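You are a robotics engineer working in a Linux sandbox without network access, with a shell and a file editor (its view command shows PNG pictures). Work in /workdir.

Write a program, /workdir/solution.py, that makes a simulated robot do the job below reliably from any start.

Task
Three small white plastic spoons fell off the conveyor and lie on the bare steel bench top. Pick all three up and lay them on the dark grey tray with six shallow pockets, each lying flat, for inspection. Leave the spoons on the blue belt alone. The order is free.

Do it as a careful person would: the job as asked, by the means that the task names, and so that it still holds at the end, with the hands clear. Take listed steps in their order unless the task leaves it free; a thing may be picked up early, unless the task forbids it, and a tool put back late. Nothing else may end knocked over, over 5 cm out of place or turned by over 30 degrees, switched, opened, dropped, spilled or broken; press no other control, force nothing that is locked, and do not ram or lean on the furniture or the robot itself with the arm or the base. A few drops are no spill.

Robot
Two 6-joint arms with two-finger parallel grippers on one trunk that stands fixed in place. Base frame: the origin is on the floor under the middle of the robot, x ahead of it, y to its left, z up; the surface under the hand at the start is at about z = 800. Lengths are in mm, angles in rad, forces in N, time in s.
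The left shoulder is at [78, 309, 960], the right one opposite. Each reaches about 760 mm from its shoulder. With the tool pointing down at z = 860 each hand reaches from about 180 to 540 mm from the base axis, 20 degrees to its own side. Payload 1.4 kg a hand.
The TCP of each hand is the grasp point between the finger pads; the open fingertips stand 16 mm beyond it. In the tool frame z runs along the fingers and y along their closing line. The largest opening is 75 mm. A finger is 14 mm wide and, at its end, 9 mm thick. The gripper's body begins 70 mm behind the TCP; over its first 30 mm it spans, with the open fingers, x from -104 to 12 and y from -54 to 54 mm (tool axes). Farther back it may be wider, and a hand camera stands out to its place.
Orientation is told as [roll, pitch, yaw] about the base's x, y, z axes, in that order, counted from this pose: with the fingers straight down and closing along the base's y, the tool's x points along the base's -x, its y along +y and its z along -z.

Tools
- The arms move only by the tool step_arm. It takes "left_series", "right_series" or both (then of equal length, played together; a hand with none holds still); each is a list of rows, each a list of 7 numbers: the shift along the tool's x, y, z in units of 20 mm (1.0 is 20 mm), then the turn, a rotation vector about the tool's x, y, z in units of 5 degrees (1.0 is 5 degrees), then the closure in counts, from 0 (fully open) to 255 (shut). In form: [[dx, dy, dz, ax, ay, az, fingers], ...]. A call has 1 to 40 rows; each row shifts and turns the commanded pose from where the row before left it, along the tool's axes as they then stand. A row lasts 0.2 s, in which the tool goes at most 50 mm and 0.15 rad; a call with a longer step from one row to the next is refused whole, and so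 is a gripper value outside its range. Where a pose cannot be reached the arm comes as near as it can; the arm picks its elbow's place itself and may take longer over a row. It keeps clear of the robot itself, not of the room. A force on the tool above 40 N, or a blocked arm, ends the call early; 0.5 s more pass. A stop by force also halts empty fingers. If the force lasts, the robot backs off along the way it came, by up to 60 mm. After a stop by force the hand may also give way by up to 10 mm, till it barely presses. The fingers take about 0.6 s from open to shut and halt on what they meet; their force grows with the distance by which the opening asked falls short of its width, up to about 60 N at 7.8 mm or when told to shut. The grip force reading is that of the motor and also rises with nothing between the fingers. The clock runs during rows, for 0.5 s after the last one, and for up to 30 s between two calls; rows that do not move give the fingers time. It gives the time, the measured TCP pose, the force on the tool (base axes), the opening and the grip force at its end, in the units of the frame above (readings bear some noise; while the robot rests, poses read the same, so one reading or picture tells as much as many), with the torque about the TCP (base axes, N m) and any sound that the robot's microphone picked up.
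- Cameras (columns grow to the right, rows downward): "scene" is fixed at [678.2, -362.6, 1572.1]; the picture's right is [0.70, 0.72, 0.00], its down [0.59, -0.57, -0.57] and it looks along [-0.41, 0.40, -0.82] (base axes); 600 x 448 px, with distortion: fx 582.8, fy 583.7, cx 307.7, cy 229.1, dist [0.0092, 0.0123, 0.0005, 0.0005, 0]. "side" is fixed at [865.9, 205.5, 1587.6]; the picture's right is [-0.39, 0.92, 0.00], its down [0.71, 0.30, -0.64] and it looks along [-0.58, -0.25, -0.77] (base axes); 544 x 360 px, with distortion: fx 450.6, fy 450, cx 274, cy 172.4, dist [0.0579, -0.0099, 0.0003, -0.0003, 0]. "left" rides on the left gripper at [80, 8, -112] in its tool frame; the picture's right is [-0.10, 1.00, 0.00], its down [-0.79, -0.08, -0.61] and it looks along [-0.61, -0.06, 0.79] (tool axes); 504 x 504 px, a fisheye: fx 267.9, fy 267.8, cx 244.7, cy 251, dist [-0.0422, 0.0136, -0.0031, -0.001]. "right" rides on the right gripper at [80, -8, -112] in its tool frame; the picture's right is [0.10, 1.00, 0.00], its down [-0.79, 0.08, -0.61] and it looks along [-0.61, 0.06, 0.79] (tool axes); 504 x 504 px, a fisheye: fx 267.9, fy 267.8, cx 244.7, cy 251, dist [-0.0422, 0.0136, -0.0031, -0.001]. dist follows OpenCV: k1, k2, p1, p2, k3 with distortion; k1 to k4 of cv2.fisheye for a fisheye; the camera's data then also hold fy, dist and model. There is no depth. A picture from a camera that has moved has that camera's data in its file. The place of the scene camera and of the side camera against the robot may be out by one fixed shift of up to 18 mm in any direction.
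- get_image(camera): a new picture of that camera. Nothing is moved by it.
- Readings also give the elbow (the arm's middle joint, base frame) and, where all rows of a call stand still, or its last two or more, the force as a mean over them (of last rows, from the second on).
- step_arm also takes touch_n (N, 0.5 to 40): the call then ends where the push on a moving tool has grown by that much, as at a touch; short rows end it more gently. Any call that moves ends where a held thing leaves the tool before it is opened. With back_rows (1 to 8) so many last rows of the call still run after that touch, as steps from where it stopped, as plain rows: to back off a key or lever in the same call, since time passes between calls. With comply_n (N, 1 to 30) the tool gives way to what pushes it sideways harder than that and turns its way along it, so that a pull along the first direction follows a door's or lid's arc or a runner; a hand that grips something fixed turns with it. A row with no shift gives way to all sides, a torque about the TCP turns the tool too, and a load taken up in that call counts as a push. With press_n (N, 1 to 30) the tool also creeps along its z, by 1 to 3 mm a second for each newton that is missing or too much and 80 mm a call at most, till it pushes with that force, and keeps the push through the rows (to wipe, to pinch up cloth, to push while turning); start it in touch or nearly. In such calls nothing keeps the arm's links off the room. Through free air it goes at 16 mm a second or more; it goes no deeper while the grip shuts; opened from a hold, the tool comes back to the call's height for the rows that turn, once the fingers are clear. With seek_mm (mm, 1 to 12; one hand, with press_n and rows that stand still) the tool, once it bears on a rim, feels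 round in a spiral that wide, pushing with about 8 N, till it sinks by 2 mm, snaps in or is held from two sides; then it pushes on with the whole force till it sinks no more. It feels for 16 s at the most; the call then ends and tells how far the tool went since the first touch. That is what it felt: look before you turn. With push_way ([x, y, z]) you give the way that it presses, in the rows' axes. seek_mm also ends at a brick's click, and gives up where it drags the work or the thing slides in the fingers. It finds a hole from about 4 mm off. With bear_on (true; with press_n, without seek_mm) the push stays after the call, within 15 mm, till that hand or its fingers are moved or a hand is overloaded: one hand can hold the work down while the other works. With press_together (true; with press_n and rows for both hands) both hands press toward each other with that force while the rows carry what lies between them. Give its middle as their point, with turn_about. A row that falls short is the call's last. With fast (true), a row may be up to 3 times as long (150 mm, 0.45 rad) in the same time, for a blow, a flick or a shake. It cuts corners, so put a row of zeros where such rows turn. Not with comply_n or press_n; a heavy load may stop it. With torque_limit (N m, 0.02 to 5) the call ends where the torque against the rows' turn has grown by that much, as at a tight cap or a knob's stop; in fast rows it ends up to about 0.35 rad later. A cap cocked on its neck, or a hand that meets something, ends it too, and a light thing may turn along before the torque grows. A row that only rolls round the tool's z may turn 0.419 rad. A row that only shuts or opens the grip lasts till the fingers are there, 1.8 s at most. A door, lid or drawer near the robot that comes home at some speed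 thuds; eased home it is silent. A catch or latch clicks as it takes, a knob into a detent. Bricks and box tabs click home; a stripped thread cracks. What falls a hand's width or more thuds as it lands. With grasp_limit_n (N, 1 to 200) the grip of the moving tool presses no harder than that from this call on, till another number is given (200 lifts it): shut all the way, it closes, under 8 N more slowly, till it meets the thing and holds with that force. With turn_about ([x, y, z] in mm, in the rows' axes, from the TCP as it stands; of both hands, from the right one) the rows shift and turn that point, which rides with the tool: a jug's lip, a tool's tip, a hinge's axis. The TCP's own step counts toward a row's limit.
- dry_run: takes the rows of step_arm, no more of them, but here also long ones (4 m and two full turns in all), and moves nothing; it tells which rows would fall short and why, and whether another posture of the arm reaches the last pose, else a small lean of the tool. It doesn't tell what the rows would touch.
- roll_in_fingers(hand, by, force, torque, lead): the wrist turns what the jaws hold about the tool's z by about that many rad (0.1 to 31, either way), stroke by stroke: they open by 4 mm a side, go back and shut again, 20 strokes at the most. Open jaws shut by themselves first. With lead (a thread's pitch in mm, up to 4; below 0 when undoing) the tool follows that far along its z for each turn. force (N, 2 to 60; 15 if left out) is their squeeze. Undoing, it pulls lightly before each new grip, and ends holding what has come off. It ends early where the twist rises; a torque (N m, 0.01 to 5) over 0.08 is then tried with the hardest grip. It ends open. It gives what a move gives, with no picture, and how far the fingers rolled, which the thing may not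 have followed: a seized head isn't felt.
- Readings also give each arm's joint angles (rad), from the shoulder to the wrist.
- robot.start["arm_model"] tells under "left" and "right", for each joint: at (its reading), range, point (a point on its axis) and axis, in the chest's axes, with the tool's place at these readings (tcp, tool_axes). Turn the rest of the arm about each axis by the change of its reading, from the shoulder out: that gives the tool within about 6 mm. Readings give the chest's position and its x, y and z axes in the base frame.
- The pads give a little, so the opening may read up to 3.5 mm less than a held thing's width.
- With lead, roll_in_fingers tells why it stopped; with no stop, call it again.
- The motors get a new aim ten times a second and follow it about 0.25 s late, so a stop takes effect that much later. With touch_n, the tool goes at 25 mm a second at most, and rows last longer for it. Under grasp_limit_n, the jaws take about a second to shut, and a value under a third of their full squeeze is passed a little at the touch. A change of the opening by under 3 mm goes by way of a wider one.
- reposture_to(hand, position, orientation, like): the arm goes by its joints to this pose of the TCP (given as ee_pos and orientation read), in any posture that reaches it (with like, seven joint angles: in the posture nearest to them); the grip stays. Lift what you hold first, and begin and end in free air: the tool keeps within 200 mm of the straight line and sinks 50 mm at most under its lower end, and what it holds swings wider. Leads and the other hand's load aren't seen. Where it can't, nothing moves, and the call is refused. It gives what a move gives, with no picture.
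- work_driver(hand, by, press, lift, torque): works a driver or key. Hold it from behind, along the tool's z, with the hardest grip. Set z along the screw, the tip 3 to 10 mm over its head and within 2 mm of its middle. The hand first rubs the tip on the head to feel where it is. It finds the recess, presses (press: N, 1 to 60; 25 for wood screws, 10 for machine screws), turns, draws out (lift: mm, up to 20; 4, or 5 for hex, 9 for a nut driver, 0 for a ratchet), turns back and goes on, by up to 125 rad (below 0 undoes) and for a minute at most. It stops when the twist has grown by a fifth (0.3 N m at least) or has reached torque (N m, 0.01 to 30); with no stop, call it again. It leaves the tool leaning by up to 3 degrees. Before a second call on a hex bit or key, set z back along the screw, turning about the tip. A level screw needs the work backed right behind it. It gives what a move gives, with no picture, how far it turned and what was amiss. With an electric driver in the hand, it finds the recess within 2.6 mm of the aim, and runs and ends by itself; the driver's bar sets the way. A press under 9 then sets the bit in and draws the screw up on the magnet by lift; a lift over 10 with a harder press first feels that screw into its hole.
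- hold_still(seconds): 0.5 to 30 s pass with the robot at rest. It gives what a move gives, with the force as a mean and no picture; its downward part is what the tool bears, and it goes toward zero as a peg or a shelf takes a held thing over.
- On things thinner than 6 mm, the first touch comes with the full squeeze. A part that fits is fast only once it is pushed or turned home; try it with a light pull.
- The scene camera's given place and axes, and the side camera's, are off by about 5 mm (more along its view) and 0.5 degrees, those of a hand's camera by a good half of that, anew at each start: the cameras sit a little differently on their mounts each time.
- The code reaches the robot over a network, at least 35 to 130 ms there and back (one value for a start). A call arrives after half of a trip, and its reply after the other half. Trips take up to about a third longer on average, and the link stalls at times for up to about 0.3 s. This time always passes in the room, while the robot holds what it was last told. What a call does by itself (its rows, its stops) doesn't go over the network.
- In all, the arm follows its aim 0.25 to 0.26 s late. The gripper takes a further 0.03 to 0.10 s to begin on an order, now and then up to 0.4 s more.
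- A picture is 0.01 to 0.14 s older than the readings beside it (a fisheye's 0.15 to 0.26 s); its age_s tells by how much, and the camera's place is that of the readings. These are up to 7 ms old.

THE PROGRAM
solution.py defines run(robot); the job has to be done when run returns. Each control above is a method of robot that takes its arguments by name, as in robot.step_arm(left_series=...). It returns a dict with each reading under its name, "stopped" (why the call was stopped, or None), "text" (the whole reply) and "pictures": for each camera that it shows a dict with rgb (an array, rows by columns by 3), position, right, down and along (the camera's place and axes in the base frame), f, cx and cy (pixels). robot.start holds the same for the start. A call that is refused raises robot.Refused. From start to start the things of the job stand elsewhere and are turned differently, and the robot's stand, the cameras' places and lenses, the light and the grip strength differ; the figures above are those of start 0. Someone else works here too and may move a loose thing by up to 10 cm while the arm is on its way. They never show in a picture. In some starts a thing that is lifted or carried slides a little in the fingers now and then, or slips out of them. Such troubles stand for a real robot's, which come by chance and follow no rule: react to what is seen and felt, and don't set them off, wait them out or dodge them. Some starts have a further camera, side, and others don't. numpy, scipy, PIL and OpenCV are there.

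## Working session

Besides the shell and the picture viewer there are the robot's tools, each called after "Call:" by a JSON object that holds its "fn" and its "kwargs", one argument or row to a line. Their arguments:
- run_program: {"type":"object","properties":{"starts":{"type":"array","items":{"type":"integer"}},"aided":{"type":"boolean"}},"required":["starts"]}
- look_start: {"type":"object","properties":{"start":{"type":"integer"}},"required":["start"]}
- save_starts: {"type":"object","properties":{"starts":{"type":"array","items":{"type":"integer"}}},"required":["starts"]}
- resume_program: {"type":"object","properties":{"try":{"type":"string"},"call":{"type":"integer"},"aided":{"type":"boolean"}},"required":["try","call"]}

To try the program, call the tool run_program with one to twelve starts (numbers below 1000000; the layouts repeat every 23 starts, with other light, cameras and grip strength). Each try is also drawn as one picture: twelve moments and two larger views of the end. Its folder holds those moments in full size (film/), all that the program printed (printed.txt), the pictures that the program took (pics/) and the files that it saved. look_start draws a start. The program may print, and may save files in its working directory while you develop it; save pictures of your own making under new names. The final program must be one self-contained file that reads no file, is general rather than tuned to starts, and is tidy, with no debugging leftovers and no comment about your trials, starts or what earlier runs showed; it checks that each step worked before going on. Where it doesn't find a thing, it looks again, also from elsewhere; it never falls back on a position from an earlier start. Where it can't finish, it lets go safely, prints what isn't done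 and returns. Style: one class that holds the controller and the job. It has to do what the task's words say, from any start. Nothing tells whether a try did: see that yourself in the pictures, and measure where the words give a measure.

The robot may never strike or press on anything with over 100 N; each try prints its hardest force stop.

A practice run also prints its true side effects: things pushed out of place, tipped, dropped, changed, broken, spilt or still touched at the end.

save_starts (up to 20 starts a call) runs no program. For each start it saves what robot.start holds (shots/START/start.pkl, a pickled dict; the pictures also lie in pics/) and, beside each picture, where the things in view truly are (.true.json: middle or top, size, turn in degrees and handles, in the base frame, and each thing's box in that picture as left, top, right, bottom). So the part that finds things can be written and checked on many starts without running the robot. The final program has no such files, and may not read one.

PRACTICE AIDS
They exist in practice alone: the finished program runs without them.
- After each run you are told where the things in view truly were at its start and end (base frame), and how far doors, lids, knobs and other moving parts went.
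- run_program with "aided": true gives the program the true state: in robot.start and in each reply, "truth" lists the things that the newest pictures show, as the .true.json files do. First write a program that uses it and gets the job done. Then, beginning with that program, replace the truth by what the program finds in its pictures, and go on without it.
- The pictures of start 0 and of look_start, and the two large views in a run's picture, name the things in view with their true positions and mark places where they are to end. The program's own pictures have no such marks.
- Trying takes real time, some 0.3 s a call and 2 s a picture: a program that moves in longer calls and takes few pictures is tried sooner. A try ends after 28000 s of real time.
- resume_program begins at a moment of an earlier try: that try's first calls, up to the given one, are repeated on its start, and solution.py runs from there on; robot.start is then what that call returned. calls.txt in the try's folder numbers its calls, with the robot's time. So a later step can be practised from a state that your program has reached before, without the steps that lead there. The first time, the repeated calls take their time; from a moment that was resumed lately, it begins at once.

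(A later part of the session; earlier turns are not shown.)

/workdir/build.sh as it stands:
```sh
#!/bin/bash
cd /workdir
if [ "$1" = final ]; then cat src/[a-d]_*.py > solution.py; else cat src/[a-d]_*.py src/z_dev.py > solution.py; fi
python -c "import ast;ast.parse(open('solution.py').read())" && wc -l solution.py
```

```bash
cd /workdir; cat layouts.txt; cat tr3.sh; cat ends.py; cat t69.py
```

```text
0 ['scene', 'right', 'left', 'side'] [286.0, 434.0, 965.7] [340.5, -196.8, 967.1] [-0.0, 0.0, 960.1] [ 678.2 -362.6 1572.1] (448, 600, 3)
     batch card [551.0, 625.0, 801.0] [127.0, 76.0, 2.0] -86.0 0
     batch tub [671.0, 305.0, 829.0] [98.0, 98.0, 57.0] -90.0 0
     bench scale [601.0, 450.0, 821.0] [140.0, 190.0, 42.0] -90.0 0
     catch tray [704.0, -171.0, 825.0] [370.0, 201.0, 50.0] -90.0 0
     plastic spoon [538.0, 152.0, 803.0] [52.0, 26.0, 6.0] -21.0 0
     plastic spoon [382.0, -265.0, 803.0] [52.0, 26.0, 6.0] 163.0 0
     plastic spoon [392.0, -158.0, 803.0] [52.0, 26.0, 6.0] 15.0 0
     sample cup [546.0, 300.0, 828.0] [84.0, 82.0, 55.0] -90.0 0
     sample tray [432.0, -23.0, 805.0] [152.0, 124.0, 11.0] -85.0 0
     scrap cup [625.0, -485.0, 828.0] [84.0, 82.0, 55.0] -90.0 0
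     tub lid [671.0, 305.0, 856.0] [106.0, 106.0, 10.0] -90.0 0
1 ['scene', 'right', 'left', 'side'] [321.8, 86.0, 968.6] [303.9, -135.6, 967.7] [-0.0, -0.0, 959.9] [ 646.  -355.8 1485.3] (448, 600, 3)
     batch tub [685.0, 305.0, 829.0] [98.0, 98.0, 57.0] -90.0 0
     catch tray [654.0, -171.0, 825.0] [370.0, 201.0, 50.0] -90.0 0
     plastic spoon [303.0, 42.0, 803.0] [52.0, 26.0, 6.0] -76.0 0
     plastic spoon [402.0, -186.0, 803.0] [52.0, 26.0, 6.0] 151.0 0
     plastic spoon [294.0, -184.0, 803.0] [52.0, 26.0, 6.0] 162.0 0
     sample cup [560.0, 300.0, 828.0] [84.0, 82.0, 55.0] -90.0 0
     sample tray [457.0, 80.0, 805.0] [152.0, 124.0, 11.0] 174.0 0
     tub lid [685.0, 305.0, 856.0] [106.0, 106.0, 10.0] -90.0 0
2 ['scene', 'right', 'left', 'side'] [305.0, 132.4, 1005.6] [245.1, -115.4, 1022.6] [0.0, 0.0, 960.2] [ 476.2  580.4 1316.7] (448, 600, 3)
     catch tray [604.0, -121.0, 825.0] [370.0, 201.0, 50.0] -90.0 0
     plastic spoon [426.0, 174.0, 803.0] [52.0, 26.0, 6.0] -16.0 0
     plastic spoon [466.0, -157.0, 803.0] [52.0, 26.0, 6.0] -73.0 0
     plastic spoon [342.0, -206.0, 803.0] [52.0, 26.0, 6.0] -46.0 0
     sample cup [535.0, 350.0, 828.0] [84.0, 82.0, 55.0] -90.0 0
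     sample tray [404.0, 67.0, 805.0] [152.0, 124.0, 11.0] 170.0 0
     tub lid [660.0, 355.0, 856.0] [106.0, 106.0, 10.0] -90.0 0
3 ['scene', 'right', 'left', 'side'] [273.2, 5.4, 968.7] [331.2, -298.7, 966.9] [0.0, -0.0, 960.0] [  82.  -693.6 1369.7] (448, 600, 3)
     batch tub [565.0, 305.0, 829.0] [98.0, 98.0, 57.0] -90.0 0
     catch tray [604.0, -171.0, 825.0] [370.0, 201.0, 50.0] -90.0 0
     inspection dish [645.0, -475.0, 808.0] [135.0, 110.0, 16.0] -90.0 0
     plastic spoon [272.0, 61.0, 803.0] [52.0, 26.0, 6.0] -67.0 0
     plastic spoon [333.0, -265.0, 803.0] [52.0, 26.0, 6.0] -106.0 0
     plastic spoon [262.0, -317.0, 803.0] [52.0, 26.0, 6.0] 1.0 0
     sample cup [440.0, 300.0, 828.0] [84.0, 82.0, 55.0] -90.0 0
     sample tray [331.0, -84.0, 805.0] [152.0, 124.0, 11.0] -173.0 0
     scorched spoon [614.0, -506.0, 807.0] [52.0, 26.0, 6.0] 86.0 0
     scrap cup [525.0, -485.0, 828.0] [84.0, 82.0, 55.0] -90.0 0
     tub lid [565.0, 305.0, 856.0] [106.0, 106.0, 10.0] -90.0 0
4 ['scene', 'right', 'left', 'side'] [272.1, -9.3, 969.6] [314.5, -301.2, 967.1] [0.0, -0.1, 960.1] [ 703.9 -333.5 1483.1] (448, 600, 3)
     catch tray [604.0, -171.0, 825.0] [370.0, 201.0, 50.0] -90.0 0
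     inspection dish [645.0, -475.0, 808.0] [135.0, 110.0, 16.0] -90.0 0
     plastic spoon [244.0, 74.0, 803.0] [52.0, 26.0, 6.0] 175.0 0
     plastic spoon [392.0, -174.0, 803.0] [52.0, 26.0, 6.0] 179.0 0
     plastic spoon [353.0, -318.0, 803.0] [52.0, 26.0, 6.0] 174.0 0
     plastic spoon [717.0, -159.0, 903.0] [52.0, 26.0, 6.0] -125.0 180
     sample cup [496.0, 300.0, 828.0] [84.0, 82.0, 55.0] -90.0 0
     sample tray [275.0, -75.0, 805.0] [152.0, 124.0, 11.0] 179.0 0
     scorched spoon [614.0, -506.0, 807.0] [52.0, 26.0, 6.0] 86.0 0
     scrap cup [525.0, -485.0, 828.0] [84.0, 82.0, 55.0] -90.0 0
5 ['scene', 'right', 'left', 'side'] [246.8, 481.7, 965.8] [314.1, -110.8, 990.1] [0.0, 0.0, 960.1] [ 969.1  268.  1377.3] (448, 600, 3)
     batch card [501.0, 725.0, 801.0] [127.0, 76.0, 2.0] -86.0 0
     batch tub [621.0, 405.0, 829.0] [98.0, 98.0, 57.0] -90.0 0
     bench scale [551.0, 550.0, 821.0] [140.0, 190.0, 42.0] -90.0 0
     catch tray [654.0, -71.0, 825.0] [370.0, 201.0, 50.0] -90.0 0
     plastic spoon [470.0, 235.0, 803.0] [52.0, 26.0, 6.0] 178.0 0
     plastic spoon [301.0, 5.0, 803.0] [52.0, 26.0, 6.0] 135.0 0
     plastic spoon [428.0, -97.0, 803.0] [52.0, 26.0, 6.0] 40.0 0
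     sample cup [496.0, 400.0, 828.0] [84.0, 82.0, 55.0] -90.0 0
     sample tray [431.0, 44.0, 805.0] [152.0, 124.0, 11.0] 177.0 0
     scrap cup [575.0, -385.0, 828.0] [84.0, 82.0, 55.0] -90.0 0
     tub lid [621.0, 405.0, 856.0] [106.0, 106.0, 10.0] -90.0 0
6 ['scene', 'right', 'left', 'side'] [266.6, 455.5, 996.2] [311.0, -132.2, 971.1] [0.1, -0.1, 959.9] [ 683.4  641.8 1462.5] (448, 600, 3)
     batch card [554.0, 675.0, 801.0] [127.0, 76.0, 2.0] -86.0 0
     bench scale [604.0, 500.0, 821.0] [140.0, 190.0, 42.0] -90.0 0
     catch tray [654.0, -121.0, 825.0] [370.0, 201.0, 50.0] -90.0 0
     plastic spoon [382.0, 164.0, 803.0] [52.0, 26.0, 6.0] -175.0 0
     plastic spoon [493.0, -77.0, 803.0] [52.0, 26.0, 6.0] -93.0 0
     plastic spoon [421.0, -160.0, 803.0] [52.0, 26.0, 6.0] 141.0 0
     sample cup [549.0, 350.0, 828.0] [84.0, 82.0, 55.0] -90.0 0
     sample tray [305.0, 14.0, 805.0] [152.0, 124.0, 11.0] 89.0 0
     scrap cup [575.0, -435.0, 828.0] [84.0, 82.0, 55.0] -90.0 0
     tub lid [674.0, 355.0, 856.0] [106.0, 106.0, 10.0] -90.0 0
7 ['scene', 'right', 'left', 'side'] [269.5, 47.3, 968.1] [297.3, -147.5, 1005.2] [0.1, -0.2, 959.9] [ 910.4   66.8 1440.4] (448, 600, 3)
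     catch tray [654.0, -171.0, 825.0] [370.0, 201.0, 50.0] -90.0 0
     plastic spoon [383.0, 197.0, 803.0] [52.0, 26.0, 6.0] -5.0 0
     plastic spoon [481.0, -236.0, 803.0] [52.0, 26.0, 6.0] -109.0 0
     plastic spoon [279.0, -71.0, 803.0] [52.0, 26.0, 6.0] -65.0 0
     sample cup [491.0, 300.0, 828.0] [84.0, 82.0, 55.0] -90.0 0
     sample tray [416.0, -67.0, 805.0] [152.0, 124.0, 11.0] -13.0 0
     tub lid [616.0, 305.0, 856.0] [106.0, 106.0, 10.0] -90.0 0
8 ['scene', 'right', 'left', 'side'] [270.3, 455.1, 965.9] [303.4, -137.7, 967.9] [0.1, -0.0, 960.1] [ 617.7  638.3 1472. ] (448, 600, 3)
     batch card [502.0, 675.0, 801.0] [127.0, 76.0, 2.0] -86.0 0
     batch tub [622.0, 355.0, 829.0] [98.0, 98.0, 57.0] -90.0 0
     bench scale [552.0, 500.0, 821.0] [140.0, 190.0, 42.0] -90.0 0
     catch tray [604.0, -121.0, 825.0] [370.0, 201.0, 50.0] -90.0 0
     plastic spoon [414.0, 90.0, 803.0] [52.0, 26.0, 6.0] -123.0 0
     plastic spoon [470.0, -67.0, 803.0] [52.0, 26.0, 6.0] 92.0 0
     plastic spoon [341.0, -268.0, 803.0] [52.0, 26.0, 6.0] 109.0 0
     plastic spoon [717.0, -109.0, 903.0] [52.0, 26.0, 6.0] -125.0 180
     pre-inked stamp [612.0, 700.0, 838.0] [62.0, 30.0, 76.0] -90.0 0
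     sample cup [497.0, 350.0, 828.0] [84.0, 82.0, 55.0] -90.0 0
     sample tray [269.0, 64.0, 805.0] [152.0, 124.0, 11.0] 77.0 0
     scrap cup [525.0, -435.0, 828.0] [84.0, 82.0, 55.0] -90.0 0
     tub lid [622.0, 355.0, 856.0] [106.0, 106.0, 10.0] -90.0 0
9 ['scene', 'right', 'left', 'side'] [273.5, 18.4, 969.0] [324.5, -224.4, 967.9] [0.0, -0.0, 960.0] [ 813.1 -285.8 1502.7] (448, 600, 3)
     catch tray [704.0, -171.0, 825.0] [370.0, 201.0, 50.0] -90.0 0
     plastic spoon [400.0, 232.0, 803.0] [52.0, 26.0, 6.0] 168.0 0
     plastic spoon [455.0, -257.0, 803.0] [52.0, 26.0, 6.0] -62.0 0
     plastic spoon [391.0, -315.0, 803.0] [52.0, 26.0, 6.0] -61.0 0
     sample cup [591.0, 300.0, 828.0] [84.0, 82.0, 55.0] -90.0 0
     sample tray [377.0, -71.0, 805.0] [152.0, 124.0, 11.0] 88.0 0
     scrap cup [625.0, -485.0, 828.0] [84.0, 82.0, 55.0] -90.0 0
10 ['scene', 'right', 'left', 'side'] [259.5, 467.7, 1008.3] [318.8, -98.9, 967.8] [0.0, 0.1, 960.0] [ 983.4  -26.1 1361.7] (448, 600, 3)
     batch card [517.0, 675.0, 801.0] [127.0, 76.0, 2.0] -86.0 0
     batch tub [637.0, 355.0, 829.0] [98.0, 98.0, 57.0] -90.0 0
     bench scale [567.0, 500.0, 821.0] [140.0, 190.0, 42.0] -90.0 0
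     catch tray [654.0, -121.0, 825.0] [370.0, 201.0, 50.0] -90.0 0
     plastic spoon [422.0, 236.0, 803.0] [52.0, 26.0, 6.0] 69.0 0
     plastic spoon [358.0, -78.0, 803.0] [52.0, 26.0, 6.0] 90.0 0
     plastic spoon [343.0, -238.0, 803.0] [52.0, 26.0, 6.0] 87.0 0
     sample cup [512.0, 350.0, 828.0] [84.0, 82.0, 55.0] -90.0 0
     sample tray [363.0, 57.0, 805.0] [152.0, 124.0, 11.0] 172.0 0
     scrap cup [575.0, -435.0, 828.0] [84.0, 82.0, 55.0] -90.0 0
     tub lid [637.0, 355.0, 856.0] [106.0, 106.0, 10.0] -90.0 0
11 ['scene', 'right', 'left', 'side'] [320.9, 88.7, 968.2] [287.2, -170.8, 1006.4] [0.1, 0.2, 960.0] [ 742.6 -147.2 1525.6] (448, 600, 3)
     batch tub [615.0, 355.0, 829.0] [98.0, 98.0, 57.0] -90.0 0
     catch tray [654.0, -121.0, 825.0] [370.0, 201.0, 50.0] -90.0 0
     plastic spoon [410.0, 226.0, 803.0] [52.0, 26.0, 6.0] -15.0 0
     plastic spoon [321.0, -155.0, 803.0] [52.0, 26.0, 6.0] 22.0 0
     plastic spoon [322.0, -257.0, 803.0] [52.0, 26.0, 6.0] -73.0 0
     sample cup [490.0, 350.0, 828.0] [84.0, 82.0, 55.0] -90.0 0
     sample tray [398.0, 6.0, 805.0] [152.0, 124.0, 11.0] 116.0 0
     scrap cup [575.0, -435.0, 828.0] [84.0, 82.0, 55.0] -90.0 0
     tub lid [615.0, 355.0, 856.0] [106.0, 106.0, 10.0] -90.0 0
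12 ['scene', 'right', 'left', 'side'] [267.8, 456.9, 987.2] [339.3, -200.9, 967.6] [-0.1, -0.1, 960.1] [ 917.8 -175.7 1419.4] (448, 600, 3)
     batch card [521.0, 725.0, 801.0] [127.0, 76.0, 2.0] -86.0 0
     batch tub [641.0, 405.0, 829.0] [98.0, 98.0, 57.0] -90.0 0
     bench scale [571.0, 550.0, 821.0] [140.0, 190.0, 42.0] -90.0 0
     catch tray [654.0, -71.0, 825.0] [370.0, 201.0, 50.0] -90.0 0
     inspection dish [695.0, -375.0, 808.0] [135.0, 110.0, 16.0] -90.0 0
     plastic spoon [502.0, 173.0, 803.0] [52.0, 26.0, 6.0] 58.0 0
     plastic spoon [321.0, -105.0, 803.0] [52.0, 26.0, 6.0] 56.0 0
     plastic spoon [378.0, -223.0, 803.0] [52.0, 26.0, 6.0] -161.0 0
     sample cup [516.0, 400.0, 828.0] [84.0, 82.0, 55.0] -90.0 0
     sample tray [373.0, 40.0, 805.0] [152.0, 124.0, 11.0] -2.0 0
     scorched spoon [664.0, -406.0, 807.0] [52.0, 26.0, 6.0] 86.0 0
     scrap cup [575.0, -385.0, 828.0] [84.0, 82.0, 55.0] -90.0 0
     tub lid [641.0, 405.0, 856.0] [106.0, 106.0, 10.0] -90.0 0
13 ['scene', 'right', 'left', 'side'] [253.7, 100.9, 1009.3] [316.7, -106.7, 967.8] [-0.1, -0.1, 959.9] [ 905.5  -51.9 1332.7] (448, 600, 3)
     catch tray [654.0, -71.0, 825.0] [370.0, 201.0, 50.0] -90.0 0
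     plastic spoon [317.0, 291.0, 803.0] [52.0, 26.0, 6.0] -99.0 0
     plastic spoon [340.0, -209.0, 803.0] [52.0, 26.0, 6.0] 59.0 0
     plastic spoon [285.0, -120.0, 803.0] [52.0, 26.0, 6.0] -132.0 0
     sample cup [521.0, 400.0, 828.0] [84.0, 82.0, 55.0] -90.0 0
     sample tray [342.0, 67.0, 805.0] [152.0, 124.0, 11.0] 157.0 0
     scrap cup [575.0, -385.0, 828.0] [84.0, 82.0, 55.0] -90.0 0
14 ['scene', 'right', 'left', 'side'] [275.0, 446.9, 1020.5] [372.0, -196.7, 967.4] [0.1, 0.0, 959.8] [ 931.1  308.4 1455.3] (448, 600, 3)
     batch card [572.0, 675.0, 801.0] [127.0, 76.0, 2.0] -86.0 0
     bench scale [622.0, 500.0, 821.0] [140.0, 190.0, 42.0] -90.0 0
     catch tray [704.0, -121.0, 825.0] [370.0, 201.0, 50.0] -90.0 0
     plastic spoon [341.0, 210.0, 803.0] [52.0, 26.0, 6.0] -131.0 0
     plastic spoon [528.0, -102.0, 803.0] [52.0, 26.0, 6.0] 105.0 0
     plastic spoon [387.0, -236.0, 803.0] [52.0, 26.0, 6.0] 12.0 0
     sample cup [567.0, 350.0, 828.0] [84.0, 82.0, 55.0] -90.0 0
     sample tray [381.0, -8.0, 805.0] [152.0, 124.0, 11.0] -33.0 0
     scrap cup [625.0, -435.0, 828.0] [84.0, 82.0, 55.0] -90.0 0
15 ['scene', 'right', 'left', 'side'] [322.7, 92.5, 967.2] [306.4, -248.4, 967.5] [0.2, 0.0, 960.2] [1156.  -365.6 1515.8] (448, 600, 3)
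     batch tub [648.0, 355.0, 829.0] [98.0, 98.0, 57.0] -90.0 0
     catch tray [654.0, -121.0, 825.0] [370.0, 201.0, 50.0] -90.0 0
     plastic spoon [332.0, 113.0, 803.0] [52.0, 26.0, 6.0] -24.0 0
     plastic spoon [461.0, -191.0, 803.0] [52.0, 26.0, 6.0] -39.0 0
     plastic spoon [337.0, -204.0, 803.0] [52.0, 26.0, 6.0] -159.0 0
     sample cup [523.0, 350.0, 828.0] [84.0, 82.0, 55.0] -90.0 0
     sample tray [357.0, -36.0, 805.0] [152.0, 124.0, 11.0] 135.0 0
     scorched spoon [664.0, -456.0, 807.0] [52.0, 26.0, 6.0] 86.0 0
     scrap cup [575.0, -435.0, 828.0] [84.0, 82.0, 55.0] -90.0 0
     tub lid [648.0, 355.0, 856.0] [106.0, 106.0, 10.0] -90.0 0
16 ['scene', 'right', 'left', 'side'] [288.2, 419.6, 964.8] [326.3, -221.3, 1009.1] [0.1, 0.1, 960.1] [1245.6  360.8 1701.6] (448, 600, 3)
     batch card [605.0, 625.0, 801.0] [127.0, 76.0, 2.0] -86.0 0
     bench scale [655.0, 450.0, 821.0] [140.0, 190.0, 42.0] -90.0 0
     catch tray [704.0, -171.0, 825.0] [370.0, 201.0, 50.0] -90.0 0
     plastic spoon [527.0, 224.0, 803.0] [52.0, 26.0, 6.0] 16.0 0
     plastic spoon [431.0, -288.0, 803.0] [52.0, 26.0, 6.0] -114.0 0
     plastic spoon [338.0, -137.0, 803.0] [52.0, 26.0, 6.0] 134.0 0
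     sample cup [600.0, 300.0, 828.0] [84.0, 82.0, 55.0] -90.0 0
     sample tray [503.0, -108.0, 805.0] [152.0, 124.0, 11.0] 6.0 0
     scrap cup [625.0, -485.0, 828.0] [84.0, 82.0, 55.0] -90.0 0
17 ['scene', 'right', 'left', 'side'] [271.5, 19.7, 969.0] [293.1, -263.4, 1034.0] [-0.0, -0.1, 960.1] [ 852.   -28.  1841.3] (448, 600, 3)
     catch tray [604.0, -171.0, 825.0] [370.0, 201.0, 50.0] -90.0 0
     plastic spoon [350.0, 135.0, 803.0] [52.0, 26.0, 6.0] 110.0 0
     plastic spoon [271.0, -306.0, 803.0] [52.0, 26.0, 6.0] 97.0 0
     plastic spoon [287.0, -172.0, 803.0] [52.0, 26.0, 6.0] -98.0 0
     sample cup [486.0, 300.0, 828.0] [84.0, 82.0, 55.0] -90.0 0
     sample tray [323.0, -30.0, 805.0] [152.0, 124.0, 11.0] 73.0 0
     scrap cup [525.0, -485.0, 828.0] [84.0, 82.0, 55.0] -90.0 0
18 ['scene', 'right', 'left', 'side'] [273.0, 446.9, 1015.4] [298.5, -148.5, 967.4] [0.2, -0.2, 960.0] [ 741.6 -139.7 1613.6] (448, 600, 3)
     batch card [580.0, 652.0, 801.0] [127.0, 76.0, 2.0] -86.0 0
     bench scale [630.0, 477.0, 821.0] [140.0, 190.0, 42.0] -90.0 0
     catch tray [654.0, -171.0, 825.0] [370.0, 201.0, 50.0] -90.0 0
     plastic spoon [403.0, 229.0, 803.0] [52.0, 26.0, 6.0] -117.0 0
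     plastic spoon [497.0, -137.0, 803.0] [52.0, 26.0, 6.0] -25.0 0
     plastic spoon [360.0, -236.0, 803.0] [52.0, 26.0, 6.0] -114.0 0
     sample cup [575.0, 327.0, 828.0] [84.0, 82.0, 55.0] -90.0 0
     sample tray [387.0, -1.0, 805.0] [152.0, 124.0, 11.0] -10.0 0
19 ['scene', 'right', 'left', 'side'] [258.6, 470.0, 965.5] [311.4, -118.1, 967.5] [0.0, -0.1, 960.1] [ 954.8  266.8 1438.3] (448, 600, 3)
     batch card [503.0, 725.0, 801.0] [127.0, 76.0, 2.0] -86.0 0
     batch tub [623.0, 405.0, 829.0] [98.0, 98.0, 57.0] -90.0 0
     bench scale [553.0, 550.0, 821.0] [140.0, 190.0, 42.0] -90.0 0
     catch tray [654.0, -71.0, 825.0] [370.0, 201.0, 50.0] -90.0 0
     plastic spoon [425.0, 184.0, 803.0] [52.0, 26.0, 6.0] -87.0 0
     plastic spoon [348.0, -238.0, 803.0] [52.0, 26.0, 6.0] -129.0 0
     plastic spoon [408.0, -53.0, 803.0] [52.0, 26.0, 6.0] 88.0 0
     sample cup [498.0, 400.0, 828.0] [84.0, 82.0, 55.0] -90.0 0
     sample tray [405.0, 70.0, 805.0] [152.0, 124.0, 11.0] -7.0 0
     scrap cup [575.0, -385.0, 828.0] [84.0, 82.0, 55.0] -90.0 0
     tub lid [623.0, 405.0, 856.0] [106.0, 106.0, 10.0] -90.0 0
20 ['scene', 'right', 'left', 'side'] [279.2, 439.6, 1012.2] [303.6, -157.4, 1025.9] [0.1, 0.1, 960.0] [1091.   655.3 1668.5] (448, 600, 3)
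     batch card [580.0, 657.0, 801.0] [127.0, 76.0, 2.0] -86.0 0
     bench scale [630.0, 482.0, 821.0] [140.0, 190.0, 42.0] -90.0 0
     catch tray [654.0, -171.0, 825.0] [370.0, 201.0, 50.0] -90.0 0
     plastic spoon [573.0, 139.0, 803.0] [52.0, 26.0, 6.0] -156.0 0
     plastic spoon [486.0, -189.0, 803.0] [52.0, 26.0, 6.0] -20.0 0
     plastic spoon [364.0, -284.0, 803.0] [52.0, 26.0, 6.0] 148.0 0
     sample cup [575.0, 332.0, 828.0] [84.0, 82.0, 55.0] -90.0 0
     sample tray [386.0, 27.0, 805.0] [152.0, 124.0, 11.0] 179.0 0
21 ['scene', 'right', 'left', 'side'] [295.5, 412.3, 965.8] [331.2, -214.4, 967.4] [-0.0, -0.0, 959.9] [ 956.8  240.  1449.8] (448, 600, 3)
     batch card [530.0, 625.0, 801.0] [127.0, 76.0, 2.0] -86.0 0
     batch tub [650.0, 305.0, 829.0] [98.0, 98.0, 57.0] -90.0 0
     bench scale [580.0, 450.0, 821.0] [140.0, 190.0, 42.0] -90.0 0
     catch tray [654.0, -171.0, 825.0] [370.0, 201.0, 50.0] -90.0 0
     plastic spoon [361.0, 173.0, 803.0] [52.0, 26.0, 6.0] -115.0 0
     plastic spoon [487.0, -250.0, 803.0] [52.0, 26.0, 6.0] 5.0 0
     plastic spoon [381.0, -271.0, 803.0] [52.0, 26.0, 6.0] 16.0 0
     plastic spoon [767.0, -159.0, 903.0] [52.0, 26.0, 6.0] -125.0 180
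     pre-inked stamp [640.0, 650.0, 838.0] [62.0, 30.0, 76.0] -90.0 0
     sample cup [525.0, 300.0, 828.0] [84.0, 82.0, 55.0] -90.0 0
     sample tray [348.0, -52.0, 805.0] [152.0, 124.0, 11.0] -92.0 0
     scrap cup [575.0, -485.0, 828.0] [84.0, 82.0, 55.0] -90.0 0
     tub lid [650.0, 305.0, 856.0] [106.0, 106.0, 10.0] -90.0 0
22 ['scene', 'right', 'left', 'side'] [287.1, 425.5, 963.5] [338.5, -203.3, 967.9] [0.0, 0.0, 960.1] [ 782.2 -125.  1558.3] (448, 600, 3)
     batch card [470.0, 675.0, 801.0] [127.0, 76.0, 2.0] -86.0 0
     batch tub [590.0, 355.0, 829.0] [98.0, 98.0, 57.0] -90.0 0
     bench scale [520.0, 500.0, 821.0] [140.0, 190.0, 42.0] -90.0 0
     catch tray [604.0, -121.0, 825.0] [370.0, 201.0, 50.0] -90.0 0
     inspection dish [645.0, -425.0, 808.0] [135.0, 110.0, 16.0] -90.0 0
     plastic spoon [466.0, 128.0, 803.0] [52.0, 26.0, 6.0] -168.0 0
     plastic spoon [399.0, -224.0, 803.0] [52.0, 26.0, 6.0] -157.0 0
     plastic spoon [325.0, -260.0, 803.0] [52.0, 26.0, 6.0] 146.0 0
     plastic spoon [717.0, -109.0, 903.0] [52.0, 26.0, 6.0] -125.0 180
     sample cup [465.0, 350.0, 828.0] [84.0, 82.0, 55.0] -90.0 0
     sample tray [295.0, 11.0, 805.0] [152.0, 124.0, 11.0] 141.0 0
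     scorched spoon [614.0, -456.0, 807.0] [52.0, 26.0, 6.0] 86.0 0
     scrap cup [525.0, -435.0, 828.0] [84.0, 82.0, 55.0] -90.0 0
     tub lid [590.0, 355.0, 856.0] [106.0, 106.0, 10.0] -90.0 0
#!/bin/bash
for r in "$@"; do echo == $r; grep -E 'DROPPED|\] plan|\] slide |seat|\] pick none|lay |inspect|SOUND|STOP|BUMP|survey' runs/$r/trace.txt | sed -E 's/ cpu[0-9.]+//; s/ 805.5//g; s/ -0.5 / /g; s/tilt.*//; s/\([0-9. -]+\)0.3[0-9]\/[0-9]F? ?//g; s/; the commanded.*//; s/\.[0-9]([ )])/\1/g; s/ t[0-9]+\]/]/; s/inspect_tray True//' | cut -c1-${W:-140}; done
"""end state of aided runs, from the last truth seen with the tray in it"""
import sys,pickle,glob,math
for pat in sys.argv[1:]:
  for r in sorted(glob.glob('runs/'+pat)):
    L=pickle.load(open(r+'/log.pkl','rb')); tr=open(r+'/trace.txt').read()
    last=[o for t,o in L if 'clock' in o][-1]
    print(r[5:], 't%.0f'%last['clock'], 'picks',tr.count('] plan '),'slides',tr.count('] slide '),'stops',tr.count('STOP'),'bumps',tr.count('BUMP'),'fail',tr.count('FAILED'),'surveys',tr.count('] survey'),'|',tr.strip().split('\n')[-1][:60])
import glob,re,sys
for f in sorted(glob.glob('runs/'+(sys.argv[1] if len(sys.argv)>1 else '*')+'/trace.txt')):
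    L=open(f).read().split('\n')
    for i,l in enumerate(L):
        if '] plan' in l and 'STUB' in l:
            out=[];w=None;h=None
            for m in L[i+1:]:
                if '] plan' in m or 'inspect_tray' in m: break
                if 'STOP' in m: out.append('STOP%s'%m.split()[1])
                k=re.search(r'set_fingers \w+ 0 -> ([\d.]+)',m)
                if k: w=k.group(1)
                k=re.search(r'touch_down h ([-\d.]+) (\[.*?\])',m)
                if k and w is None: h=k.group(1)+k.group(2)
                if '] pick' in m: out.append(m.split('] ',1)[1][:28]+'@'+m[1:].split(' ')[0].split('-')[1])
                if '] lay' in m: out.append(m.split('] ',1)[1])
            k=re.search(r'plan (\w)\w+ (\(.*?\)) turned (\S+) lean (\d+)',l)
            if w or out[0][:4]=='STOP': print(f[5:-10],k.group(1),'T',k.group(3),'L',k.group(4),'w',w,'h',h,*out)
```

```bash
cd /workdir; cp -r src src_v7; ./build.sh && cat harness_flip3.py >> solution.py
```

```text
1394 solution.py
```

Call:
{"fn": "run_program", "kwargs": {
  "starts": [1,2,19,16,13],
  "aided": true
}}

```text
start 1: the program ran to its end; ended at 813 s after 502 calls; force stops 0; side effects: none; picture: runs/039_start1/film.png
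truly, at the start (base frame, mm): plastic spoon middle [303.0, 42.0, 803.0], turned -76.0 degrees; sample tray middle [457.0, 80.0, 805.0], turned 174.0 degrees; plastic spoon middle [402.0, -186.0, 803.0], turned 151.0 degrees; plastic spoon middle [294.0, -184.0, 803.0], turned 162.0 degrees; sample cup middle [560.0, 300.0, 828.0], turned -90.0 degrees; catch tray middle [654.0, -171.0, 825.0], turned -90.0 degrees; measuring wheel middle [715.0, -6.0, 932.0], turned to -0.0 degrees (shut 0.0, open 360.0); tare key middle [547.0, 407.0, 836.0], slid to -0.0 (shut 0.0, open 2.0); encoder arm middle [731.0, 31.0, 929.0], turned to -0.0 degrees (shut 0.0, open 100.0); tub lid middle [685.0, 305.0, 856.0], turned -90.0 degrees; batch tub middle [685.0, 305.0, 829.0], turned -90.0 degrees
truly, at the end (base frame, mm): plastic spoon middle [423.0, 122.0, 808.0], turned 176.0 degrees; sample tray middle [457.0, 80.0, 805.0], turned 174.0 degrees; plastic spoon middle [495.0, 116.0, 808.0], turned 176.0 degrees; plastic spoon middle [420.0, 83.0, 808.0], turned 173.0 degrees; tare key middle [547.0, 407.0, 836.0], slid to -0.0 (shut 0.0, open 2.0); sample cup middle [560.0, 300.0, 828.0], turned -90.0 degrees; scrap cup middle [575.0, -485.0, 828.0], turned -90.0 degrees; bench scale middle [615.0, 450.0, 821.0], turned -90.0 degrees; start button middle [572.0, -605.0, 874.0], slid to -0.0 (shut 0.0, open 4.0); tub lid middle [685.0, 305.0, 856.0], turned -90.0 degrees
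truly, parts that move: measuring wheel turns from 0 (shut) to 360 (open) degrees: -0 at the start, -0 to -0 on the way, -0 at the end; tare key slides from 0 (shut) to 2 (open) mm: -0 at the start, -0 to -0 on the way, -0 at the end; encoder arm turns from 0 (shut) to 100 (open) degrees: -0 at the start, -0 to -0 on the way, -0 at the end; start button slides from 0 (shut) to 4 (open) mm: -0 at the start, -0 to -0 on the way, -0 at the end; speed dial turns from 0 (shut) to 120 (open) degrees: 0 at the start, 0 to 0 on the way, 0 at the end; stop button slides from 0 (shut) to 4 (open) mm: -0 at the start, -0 to -0 on the way, -0 at the end
Done: all three spoons lie flat in pockets of the tray.

start 2: the program ran to its end; ended at 554 s after 361 calls; force stops 0; side effects: none; picture: runs/039_start2/film.png
truly, at the start (base frame, mm): plastic spoon middle [426.0, 174.0, 803.0], turned -16.0 degrees; sample tray middle [404.0, 67.0, 805.0], turned 170.0 degrees; plastic spoon middle [466.0, -157.0, 803.0], turned -73.0 degrees; plastic spoon middle [342.0, -206.0, 803.0], turned -46.0 degrees; sample cup middle [535.0, 350.0, 828.0], turned -90.0 degrees; measuring wheel middle [665.0, 44.0, 932.0], turned to -0.0 degrees (shut 0.0, open 360.0); encoder arm middle [681.0, 81.0, 929.0], turned to -0.0 degrees (shut 0.0, open 100.0); tare key middle [522.0, 457.0, 836.0], slid to -0.0 (shut 0.0, open 2.0); catch tray middle [604.0, -121.0, 825.0], turned -90.0 degrees; tub lid middle [660.0, 355.0, 856.0], turned -90.0 degrees
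truly, at the end (base frame, mm): plastic spoon middle [375.0, 115.0, 808.0], turned -12.0 degrees; sample tray middle [404.0, 67.0, 805.0], turned 170.0 degrees; plastic spoon middle [432.0, 24.0, 808.0], turned 171.0 degrees; plastic spoon middle [361.0, 36.0, 808.0], turned 169.0 degrees; sample cup middle [533.0, 355.0, 828.0], turned -91.0 degrees; tare key middle [522.0, 457.0, 836.0], slid to -0.0 (shut 0.0, open 2.0); scrap cup middle [525.0, -435.0, 828.0], turned -90.0 degrees; start button middle [522.0, -555.0, 874.0], slid to -0.0 (shut 0.0, open 4.0); stop button middle [522.0, -625.0, 874.0], slid to -0.0 (shut 0.0, open 4.0); bench scale middle [590.0, 500.0, 821.0], turned -90.0 degrees; speed dial middle [595.0, -555.0, 883.0], turned to 0.0 degrees (shut 0.0, open 120.0); tub lid middle [660.0, 355.0, 856.0], turned -90.0 degrees
truly, parts that move: measuring wheel turns from 0 (shut) to 360 (open) degrees: -0 at the start, -0 to -0 on the way, -0 at the end; encoder arm turns from 0 (shut) to 100 (open) degrees: -0 at the start, -0 to -0 on the way, -0 at the end; tare key slides from 0 (shut) to 2 (open) mm: -0 at the start, -0 to -0 on the way, -0 at the end; start button slides from 0 (shut) to 4 (open) mm: -0 at the start, -0 to -0 on the way, -0 at the end; stop button slides from 0 (shut) to 4 (open) mm: -0 at the start, -0 to -0 on the way, -0 at the end; speed dial turns from 0 (shut) to 120 (open) degrees: 0 at the start, 0 to 0 on the way, 0 at the end
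Done: all three spoons lie flat in pockets of the tray.

start 19: the program ran to its end; ended at 499 s after 325 calls; force stops 0; side effects: none; picture: runs/039_start19/film.png
truly, at the start (base frame, mm): plastic spoon middle [425.0, 184.0, 803.0], turned -87.0 degrees; sample tray middle [405.0, 70.0, 805.0], turned -7.0 degrees; plastic spoon middle [348.0, -238.0, 803.0], turned -129.0 degrees; plastic spoon middle [408.0, -53.0, 803.0], turned 88.0 degrees; tare key middle [485.0, 507.0, 836.0], slid to -0.0 (shut 0.0, open 2.0); sample cup middle [498.0, 400.0, 828.0], turned -90.0 degrees; bench scale middle [553.0, 550.0, 821.0], turned -90.0 degrees; tub lid middle [623.0, 405.0, 856.0], turned -90.0 degrees; batch card middle [503.0, 725.0, 801.0], turned -86.0 degrees; catch tray middle [654.0, -71.0, 825.0], turned -90.0 degrees; scrap cup middle [575.0, -385.0, 828.0], turned -90.0 degrees; batch tub middle [623.0, 405.0, 829.0], turned -90.0 degrees
truly, at the end (base frame, mm): plastic spoon middle [445.0, 104.0, 808.0], turned -6.0 degrees; sample tray middle [403.0, 71.0, 805.0], turned -7.0 degrees; plastic spoon middle [370.0, 74.0, 808.0], turned 174.0 degrees; plastic spoon middle [364.0, 36.0, 808.0], turned -7.0 degrees; sample cup middle [498.0, 400.0, 828.0], turned -90.0 degrees; tare key middle [485.0, 507.0, 836.0], slid to -0.0 (shut 0.0, open 2.0); scrap cup middle [575.0, -385.0, 828.0], turned -90.0 degrees; start button middle [572.0, -505.0, 874.0], slid to -0.0 (shut 0.0, open 4.0); tub lid middle [623.0, 405.0, 856.0], turned -90.0 degrees; bench scale middle [553.0, 550.0, 821.0], turned -90.0 degrees; batch tub middle [623.0, 405.0, 829.0], turned -90.0 degrees; stop button middle [572.0, -575.0, 874.0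], slid to -0.0 (shut 0.0, open 4.0); speed dial middle [645.0, -505.0, 883.0], turned to 0.0 degrees (shut 0.0, open 120.0)
truly, parts that move: tare key slides from 0 (shut) to 2 (open) mm: -0 at the start, -0 to -0 on the way, -0 at the end; start button slides from 0 (shut) to 4 (open) mm: -0 at the start, -0 to -0 on the way, -0 at the end; stop button slides from 0 (shut) to 4 (open) mm: -0 at the start, -0 to -0 on the way, -0 at the end; speed dial turns from 0 (shut) to 120 (open) degrees: 0 at the start, 0 to 0 on the way, 0 at the end; measuring wheel turns from 0 (shut) to 360 (open) degrees: -0 at the start, -0 to -0 on the way, -0 at the end; encoder arm turns from 0 (shut) to 100 (open) degrees: -0 at the start, -0 to -0 on the way, -0 at the end
Done: all three spoons lie flat in pockets of the tray.

start 16: the program ran to its end; ended at 618 s after 385 calls; force stops 0; side effects: none; picture: runs/039_start16/film.png
truly, at the start (base frame, mm): plastic spoon middle [527.0, 224.0, 803.0], turned 16.0 degrees; sample tray middle [503.0, -108.0, 805.0], turned 6.0 degrees; plastic spoon middle [431.0, -288.0, 803.0], turned -114.0 degrees; plastic spoon middle [338.0, -137.0, 803.0], turned 134.0 degrees; tare key middle [587.0, 407.0, 836.0], slid to -0.0 (shut 0.0, open 2.0); sample cup middle [600.0, 300.0, 828.0], turned -90.0 degrees; bench scale middle [655.0, 450.0, 821.0], turned -90.0 degrees; batch card middle [605.0, 625.0, 801.0], turned -86.0 degrees; scrap cup middle [625.0, -485.0, 828.0], turned -90.0 degrees; catch tray middle [704.0, -171.0, 825.0], turned -90.0 degrees
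truly, at the end (base frame, mm): plastic spoon middle [465.0, -72.0, 808.0], turned 6.0 degrees; sample tray middle [503.0, -108.0, 805.0], turned 6.0 degrees; plastic spoon middle [473.0, -111.0, 808.0], turned 19.0 degrees; plastic spoon middle [472.0, -149.0, 808.0], turned -174.0 degrees; tare key middle [587.0, 407.0, 836.0], slid to -0.0 (shut 0.0, open 2.0); sample cup middle [600.0, 300.0, 828.0], turned -90.0 degrees; scrap cup middle [625.0, -485.0, 828.0], turned -90.0 degrees
truly, parts that move: tare key slides from 0 (shut) to 2 (open) mm: -0 at the start, -0 to -0 on the way, -0 at the end; encoder arm turns from 0 (shut) to 100 (open) degrees: -0 at the start, -0 to -0 on the way, -0 at the end; measuring wheel turns from 0 (shut) to 360 (open) degrees: -0 at the start, -0 to -0 on the way, -0 at the end; start button slides from 0 (shut) to 4 (open) mm: -0 at the start, -0 to -0 on the way, -0 at the end; stop button slides from 0 (shut) to 4 (open) mm: -0 at the start, -0 to -0 on the way, -0 at the end; speed dial turns from 0 (shut) to 120 (open) degrees: 0 at the start, 0 to 0 on the way, 0 at the end; direction switch turns from 0 (shut) to 60 (open) degrees: 0 at the start, 0 to 0 on the way, 0 at the end; jog button slides from 0 (shut) to 4 (open) mm: -0 at the start, -0 to -0 on the way, -0 at the end
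Done: all three spoons lie flat in pockets of the tray.

start 13: the program ran to its end; ended at 478 s after 297 calls; force stops 0; side effects: none; picture: runs/039_start13/film.png
truly, at the start (base frame, mm): plastic spoon middle [317.0, 291.0, 803.0], turned -99.0 degrees; sample tray middle [342.0, 67.0, 805.0], turned 157.0 degrees; plastic spoon middle [340.0, -209.0, 803.0], turned 59.0 degrees; plastic spoon middle [285.0, -120.0, 803.0], turned -132.0 degrees; catch tray middle [654.0, -71.0, 825.0], turned -90.0 degrees; scrap cup middle [575.0, -385.0, 828.0], turned -90.0 degrees; sample cup middle [521.0, 400.0, 828.0], turned -90.0 degrees; measuring wheel middle [715.0, 94.0, 932.0], turned to -0.0 degrees (shut 0.0, open 360.0)
truly, at the end (base frame, mm): plastic spoon middle [379.0, 57.0, 808.0], turned 154.0 degrees; sample tray middle [344.0, 74.0, 805.0], turned 157.0 degrees; plastic spoon middle [362.0, 27.0, 808.0], turned 160.0 degrees; plastic spoon middle [393.0, 97.0, 808.0], turned -21.0 degrees; sample cup middle [521.0, 400.0, 828.0], turned -90.0 degrees; tare key middle [508.0, 507.0, 836.0], slid to -0.0 (shut 0.0, open 2.0); scrap cup middle [575.0, -385.0, 828.0], turned -90.0 degrees; start button middle [572.0, -505.0, 874.0], slid to -0.0 (shut 0.0, open 4.0); tub lid middle [646.0, 405.0, 856.0], turned -90.0 degrees; stop button middle [572.0, -575.0, 874.0], slid to -0.0 (shut 0.0, open 4.0); bench scale middle [576.0, 550.0, 821.0], turned -90.0 degrees; batch tub middle [646.0, 405.0, 829.0], turned -90.0 degrees; speed dial middle [645.0, -505.0, 883.0], turned to 0.0 degrees (shut 0.0, open 120.0)
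truly, parts that move: measuring wheel turns from 0 (shut) to 360 (open) degrees: -0 at the start, -0 to -0 on the way, -0 at the end; start button slides from 0 (shut) to 4 (open) mm: -0 at the start, -0 to -0 on the way, -0 at the end; stop button slides from 0 (shut) to 4 (open) mm: -0 at the start, -0 to -0 on the way, -0 at the end; speed dial turns from 0 (shut) to 120 (open) degrees: 0 at the start, 0 to 0 on the way, 0 at the end; tare key slides from 0 (shut) to 2 (open) mm: -0 at the start, -0 to -0 on the way, -0 at the end; encoder arm turns from 0 (shut) to 100 (open) degrees: -0 at the start, -0 to -0 on the way, -0 at the end; direction switch turns from 0 (shut) to 60 (open) degrees: 0 at the start, 0 to 0 on the way, 0 at the end; main switch turns from 0 (shut) to 90 (open) degrees: 90 at the start, 90 to 90 on the way, 90 at the end
Done: all three spoons lie flat in pockets of the tray.
```

```bash
cd /workdir; python t69.py '039_*'; python ends.py '039_*'; ./tr3.sh 039_start1 039_start16
```

```text
039_start1 l T 180 L 0 w 13.2 h 1.2[-0.2  1.2 -1.4] pick [26.6 -0.   8.4]@280 lay True
039_start1 r T 180 L 0 w 11.9 h 1.9[ 0.4  0.2 -2.1] pick [21.9  0.   8.4]@350
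039_start1 l T 180 L 7 w 12.0 h 1.7[-1.9 -0.2 -2. ] pick [24.1 -0.   6.7]@430 lay True
039_start1 l T 180 L 14 w 12.0 h 0.8[ 0.7 -0.4 -1.4] pick [30.9 -0.   0.8]@485 lay True
039_start13 r T 180 L 0 w 13.5 h -1.2[-0.   0.3  1.3] pick [23.9 -0.   7.7]@155 lay True
039_start16 r T 180 L 0 w 13.5 h 0.2[ 1.8  0.7 -0.2] pick [22.3 -0.   8.4]@300 lay True
039_start16 r T -0 L 0 w 11.8 h 0.2[ 0.3 -0.7 -0.2] pick [-25.8   0.    9.7]@369 lay True
039_start2 r T 180 L 7 w 12.6 h 0.3[ 0.9 -0.9 -0.5] pick [22.1  0.   7.6]@263 lay True
039_start1 t812 picks 7 slides 2 stops 1 bumps 0 fail 0 surveys 1 | Done: all three spoons lie flat in pockets of the tray.
039_start13 t478 picks 3 slides 0 stops 0 bumps 9 fail 3 surveys 2 | Done: all three spoons lie flat in pockets of the tray.
039_start16 t618 picks 4 slides 1 stops 2 bumps 0 fail 1 surveys 1 | Done: all three spoons lie flat in pockets of the tray.
039_start19 t499 picks 3 slides 0 stops 0 bumps 0 fail 0 surveys 1 | Done: all three spoons lie flat in pockets of the tray.
039_start2 t554 picks 3 slides 0 stops 2 bumps 0 fail 0 surveys 1 | Done: all three spoons lie flat in pockets of the tray.
== 039_start1
[0-44] survey [ 600. -172.] [[527.0, -477.0, 42.0], [510.0, 288.0, 42.0]] (304 40 -76)0.76/0 (289 -181 161)0.71/0 (398 -183 151)0.79/0 
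[44-47]  laid  | (304 40 -76)0.76/0 (289 -181 161)0.71/0 (398 -183 151)0.79/0 
DROPPED lean -0 (289 -181 161)0.71/0 (398 -183 151)0.79/0 (355 257 -151)0.64/0F
DROPPED lean (288 -183 162)0.72/0 (398 -183 151)0.79/0 (355 257 -151)0.64/0F
DROPPED lean (288 -182 162)0.71/0 (398 -183 151)0.79/0 (355 257 -151)0.64/0F
DROPPED lean (288 -182 162)0.72/0 (398 -183 151)0.79/0 (355 257 -151)0.64/0F
DROPPED lean (288 -182 163)0.73/0 (398 -183 151)0.79/0 (355 257 -151)0.64/0F
DROPPED lean (288 -182 162)0.73/0 (398 -183 151)0.79/0 (355 257 -151)0.64/0F
DROPPED lean (288 -182 162)0.69/0 (398 -183 151)0.79/0 (355 257 -151)0.64/0F
DROPPED lean (288 -183 162)0.74/0 (398 -183 151)0.79/0 (355 257 -151)0.64/0F
DROPPED lean (398 -183 151)0.79/0 (355 257 -151)0.64/0F (486 -279 -112)0.52/0F
[221-221] plan right (398 -183 151) turned 180 lean 20 cost 1.45
   STOP 246 stopped in row 8 (right hand): the held thing left the tool
[244-248] lay False
[254-257]  laid  | (355 257 -151)0.64/0F (486 -279 -112)0.52/0F 
[257-257] plan left (355 257 -151) turned 180 lean 0 cost 0.19 STUB
[280-292] lay True
[292-296]  laid [3] | (486 -279 -112)0.52/0F 
[296-296] plan none
[321-326]  laid [3]F | (486 -277 -109)0.66/1F 
[301-326] slide True (486 -277 -109) -> (438 -263 -110)
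[330-330] plan right (438 -266 -113) turned 180 lean 0 cost 3.81 RELAY STUB
[368-371]  laid [3]F | (343 -40 -178)0.41/0F
[374-374] plan none
[398-403]  laid [3]F | (344 -40 -176)0.55/2F
[378-403] slide True (344 -40 -176) -> (378 -42 -176)
[409-409] plan left (377 -39 -178) turned 180 lean 7 cost 2.55 STUB
[430-446] lay True
[446-451]  laid [3]F [4] | (432 -2 101)0.48/1F 
[451-451] plan left (432 -2 101) turned 180 lean 14 cost 4.22 STUB
[485-497] lay True
[497-501]  laid [4]F [0]F [3] | 
== 039_start16
[0-42] survey [ 640. -180.] [[554.0, -471.0, 42.0], [544.0, 283.0, 42.0]] (529 226 17)0.65/0 (333 -135 134)0.74/0 (428 -294 -114)0.71/0 
[42-45]  laid  | (529 226 17)0.65/0 (333 -135 134)0.74/0 (428 -294 -114)0.71/0 
   STOP 67 stopped in row 7 (left hand): the held thing left the tool
DROPPED lean 0 (333 -135 134)0.74/0 (428 -294 -114)0.71/0 (384 164 55)0.66/0
DROPPED lean (428 -294 -114)0.71/0 (384 164 55)0.66/0 (404 -393 -168)0.58/0F
DROPPED lean (384 164 55)0.66/0 (404 -393 -168)0.58/0F (502 -332 -40)0.54/0F
   STOP 146 stopped in row 6 (left hand): the held thing left the tool
DROPPED lean (404 -393 -168)0.58/0F (502 -332 -40)0.54/0F (353 171 -68)0.75/0
DROPPED lean (404 -393 -168)0.58/0F (502 -332 -40)0.54/0F (352 172 -67)0.71/0 
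DROPPED lean (404 -393 -168)0.58/0F (502 -332 -40)0.54/0F (352 172 -68)0.71/0 
DROPPED lean (404 -393 -168)0.58/0F (502 -332 -40)0.54/0F (352 172 -67)0.71/0 
DROPPED lean (404 -393 -168)0.58/0F (502 -332 -40)0.54/0F (352 172 -67)0.71/0 
DROPPED lean (404 -393 -168)0.58/0F (502 -332 -40)0.54/0F (352 172 -67)0.72/0 
[233-233] plan left (352 172 -67) turned -0 lean 30 cost 2.49
[253-275] lay True
[275-279]  laid [2] | (404 -393 -168)0.58/0F (502 -332 -40)0.54/0F 
[279-279] plan right (404 -393 -168) turned 180 lean 0 cost 0.40 STUB
[300-311] lay True
[311-315]  laid [0]F [2] | (502 -332 -40)0.54/0F 
[315-315] plan none
[339-345]  laid [0]F [2] | (503 -329 -40)0.47/1F 
[318-345] slide True (503 -329 -40) -> (438 -293 -39)
[348-348] plan right (435 -291 -40) turned -0 lean 0 cost 2.69 STUB
[369-380] lay True
[380-384]  laid [0]F [2] [1] | 
```

```bash
cd /workdir; W=170 ./tr3.sh 039_start13 039_start2; grep -n FAILED runs/039_start13/trace.txt runs/039_start16/trace.txt | cut -c1-200
```

```text
== 039_start13
[0-40] survey [584. -60.] [[517.0, -370.0, 42.0], [456.0, 399.0, 42.0]] (269 -118 -131)0.75/0 (331 -199 60)0.66/0
[40-43]  laid  | (269 -118 -131)0.75/0 (331 -199 60)0.66/0
DROPPED lean (330 -202 59)0.68/0 (278 -69 -142)0.58/0
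DROPPED lean (278 -69 -143)0.58/0 (370 -139 -179)0.50/0F 
[92-92] bumped BUMP [-8.3, 10.2, -6.1] [-0.85, -0.65, 0.03]
[92-92] bumped BUMP [-8.3, 10.2, -6.1] [-0.85, -0.65, 0.03]
[92-92] bumped BUMP [-8.3, 10.2, -6.1] [-0.85, -0.65, 0.03]
DROPPED lean (273 -68 -145)0.46/0 (370 -139 -179)0.50/0F 
[109-109] bumped BUMP [-8.1, 8.4, -5.0] [-0.77, -0.55, 0.02]
[109-109] bumped BUMP [-8.1, 8.4, -5.0] [-0.77, -0.55, 0.02]
[109-109] bumped BUMP [-8.1, 8.4, -5.0] [-0.77, -0.55, 0.02]
DROPPED lean (273 -67 -146)0.45/0 (370 -139 -179)0.50/0F 
[127-127] bumped BUMP [-8.9, 10.3, -6.8] [-0.93, -0.68, 0.04]
[127-127] bumped BUMP [-8.9, 10.3, -6.8] [-0.93, -0.68, 0.04]
[127-127] bumped BUMP [-8.9, 10.3, -6.8] [-0.93, -0.68, 0.04]
DROPPED lean (273 -67 -146)0.42/0 (370 -139 -179)0.50/0F 
[129-129] plan right (370 -139 -179) turned 180 lean 0 cost 0.20 STUB
[155-169] lay True
[169-173]  laid [2]F | (273 -67 -146)0.42/0 
[177-177] plan left (276 -68 -143) turned -0 lean 0 cost 0.26
[195-208] lay True
[208-213]  laid [0] [2] | 
[217-256] survey [584. -60.] [[514.0, -371.0, 42.0], [454.0, 397.0, 42.0]] (295 295 -98)0.43/0 
[256-259]  laid [2]F [0] | (295 295 -98)0.43/0 
[259-259] plan left (295 295 -98) turned 180 lean 0 cost 0.27
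[278-292] lay True
[292-296]  laid [1] [0] [2] | 
== 039_start2
[0-39] survey [ 568. -116.] [[499.0, -429.0, 42.0], [503.0, 347.0, 42.0]] (445 175 -16)0.80/0 (486 -160 -72)0.82/0 (362 -208 -46)0.72/0
[39-43]  laid  | (445 175 -16)0.80/0 (486 -160 -72)0.82/0 (362 -208 -46)0.72/0
DROPPED lean 0 (486 -160 -72)0.82/0 (362 -208 -46)0.72/0 (428 343 16)0.58/0
DROPPED lean 0 (362 -208 -46)0.72/0 (428 343 16)0.58/0 (475 -247 -73)0.78/0
DROPPED lean (428 343 16)0.58/0 (475 -247 -73)0.78/0
DROPPED lean 0 (475 -247 -73)0.78/0 (444 253 17)0.67/0
   STOP 157 stopped in row 6 (right hand): the held thing left the tool
DROPPED lean 0 (444 253 17)0.67/0 (374 -113 158)0.45/0F (463 -48 -114)0.41/0
DROPPED lean 0 (374 -113 158)0.45/0F (463 -48 -114)0.41/0 (455 251 28)0.67/0 
DROPPED lean 0 (374 -113 158)0.45/0F (463 -48 -114)0.41/0 (445 253 16)0.66/0
   STOP 238 stopped in row 6 (left hand): the held thing left the tool
DROPPED lean 0 (374 -113 158)0.45/0F (463 -48 -114)0.41/0 (394 282 30)0.42/0
[243-243] plan right (374 -113 158) turned 180 lean 7 cost 2.45 STUB
[263-273] lay True
[273-277]  laid [5]F | (463 -48 -114)0.41/0 (394 282 30)0.42/0
[282-282] plan left (392 282 30) turned -0 lean 0 cost 0.20
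[301-314] lay True
[314-318]  laid [3] [5]F | (463 -48 -114)0.41/0 
[323-323] plan right (462 -45 -114) turned 180 lean 25 cost 1.47
[342-356] lay True
[356-360]  laid [5]F [2] [3] | 
runs/039_start13/trace.txt:42:[91-92 t161 cpu0.0] go FAILED left (295.3 -71.7 966.9 -58) [-9.6 22.8 41.7] [ -1.7 -23.3 -59.6] deg
runs/039_start13/trace.txt:52:[108-109 t186 cpu0.0] go FAILED left (295.6 -72.0 966.9 -58) [-2.3 17.8 48.3] [ -4.1 -23.6 -60.3] deg
runs/039_start13/trace.txt:62:[126-127 t213 cpu0.0] go FAILED left (295.4 -72.2 966.9 -58) [-5.9 22.  48.8] [ -3.2 -23.1 -60.1] deg
runs/039_start16/trace.txt:61:[145-146 t242 cpu0.0] go FAILED left (397.6 119.3 867.4 17) [ 13.9 -31.3  17. ] [ 16.5 -25.8 -25.6] deg
```

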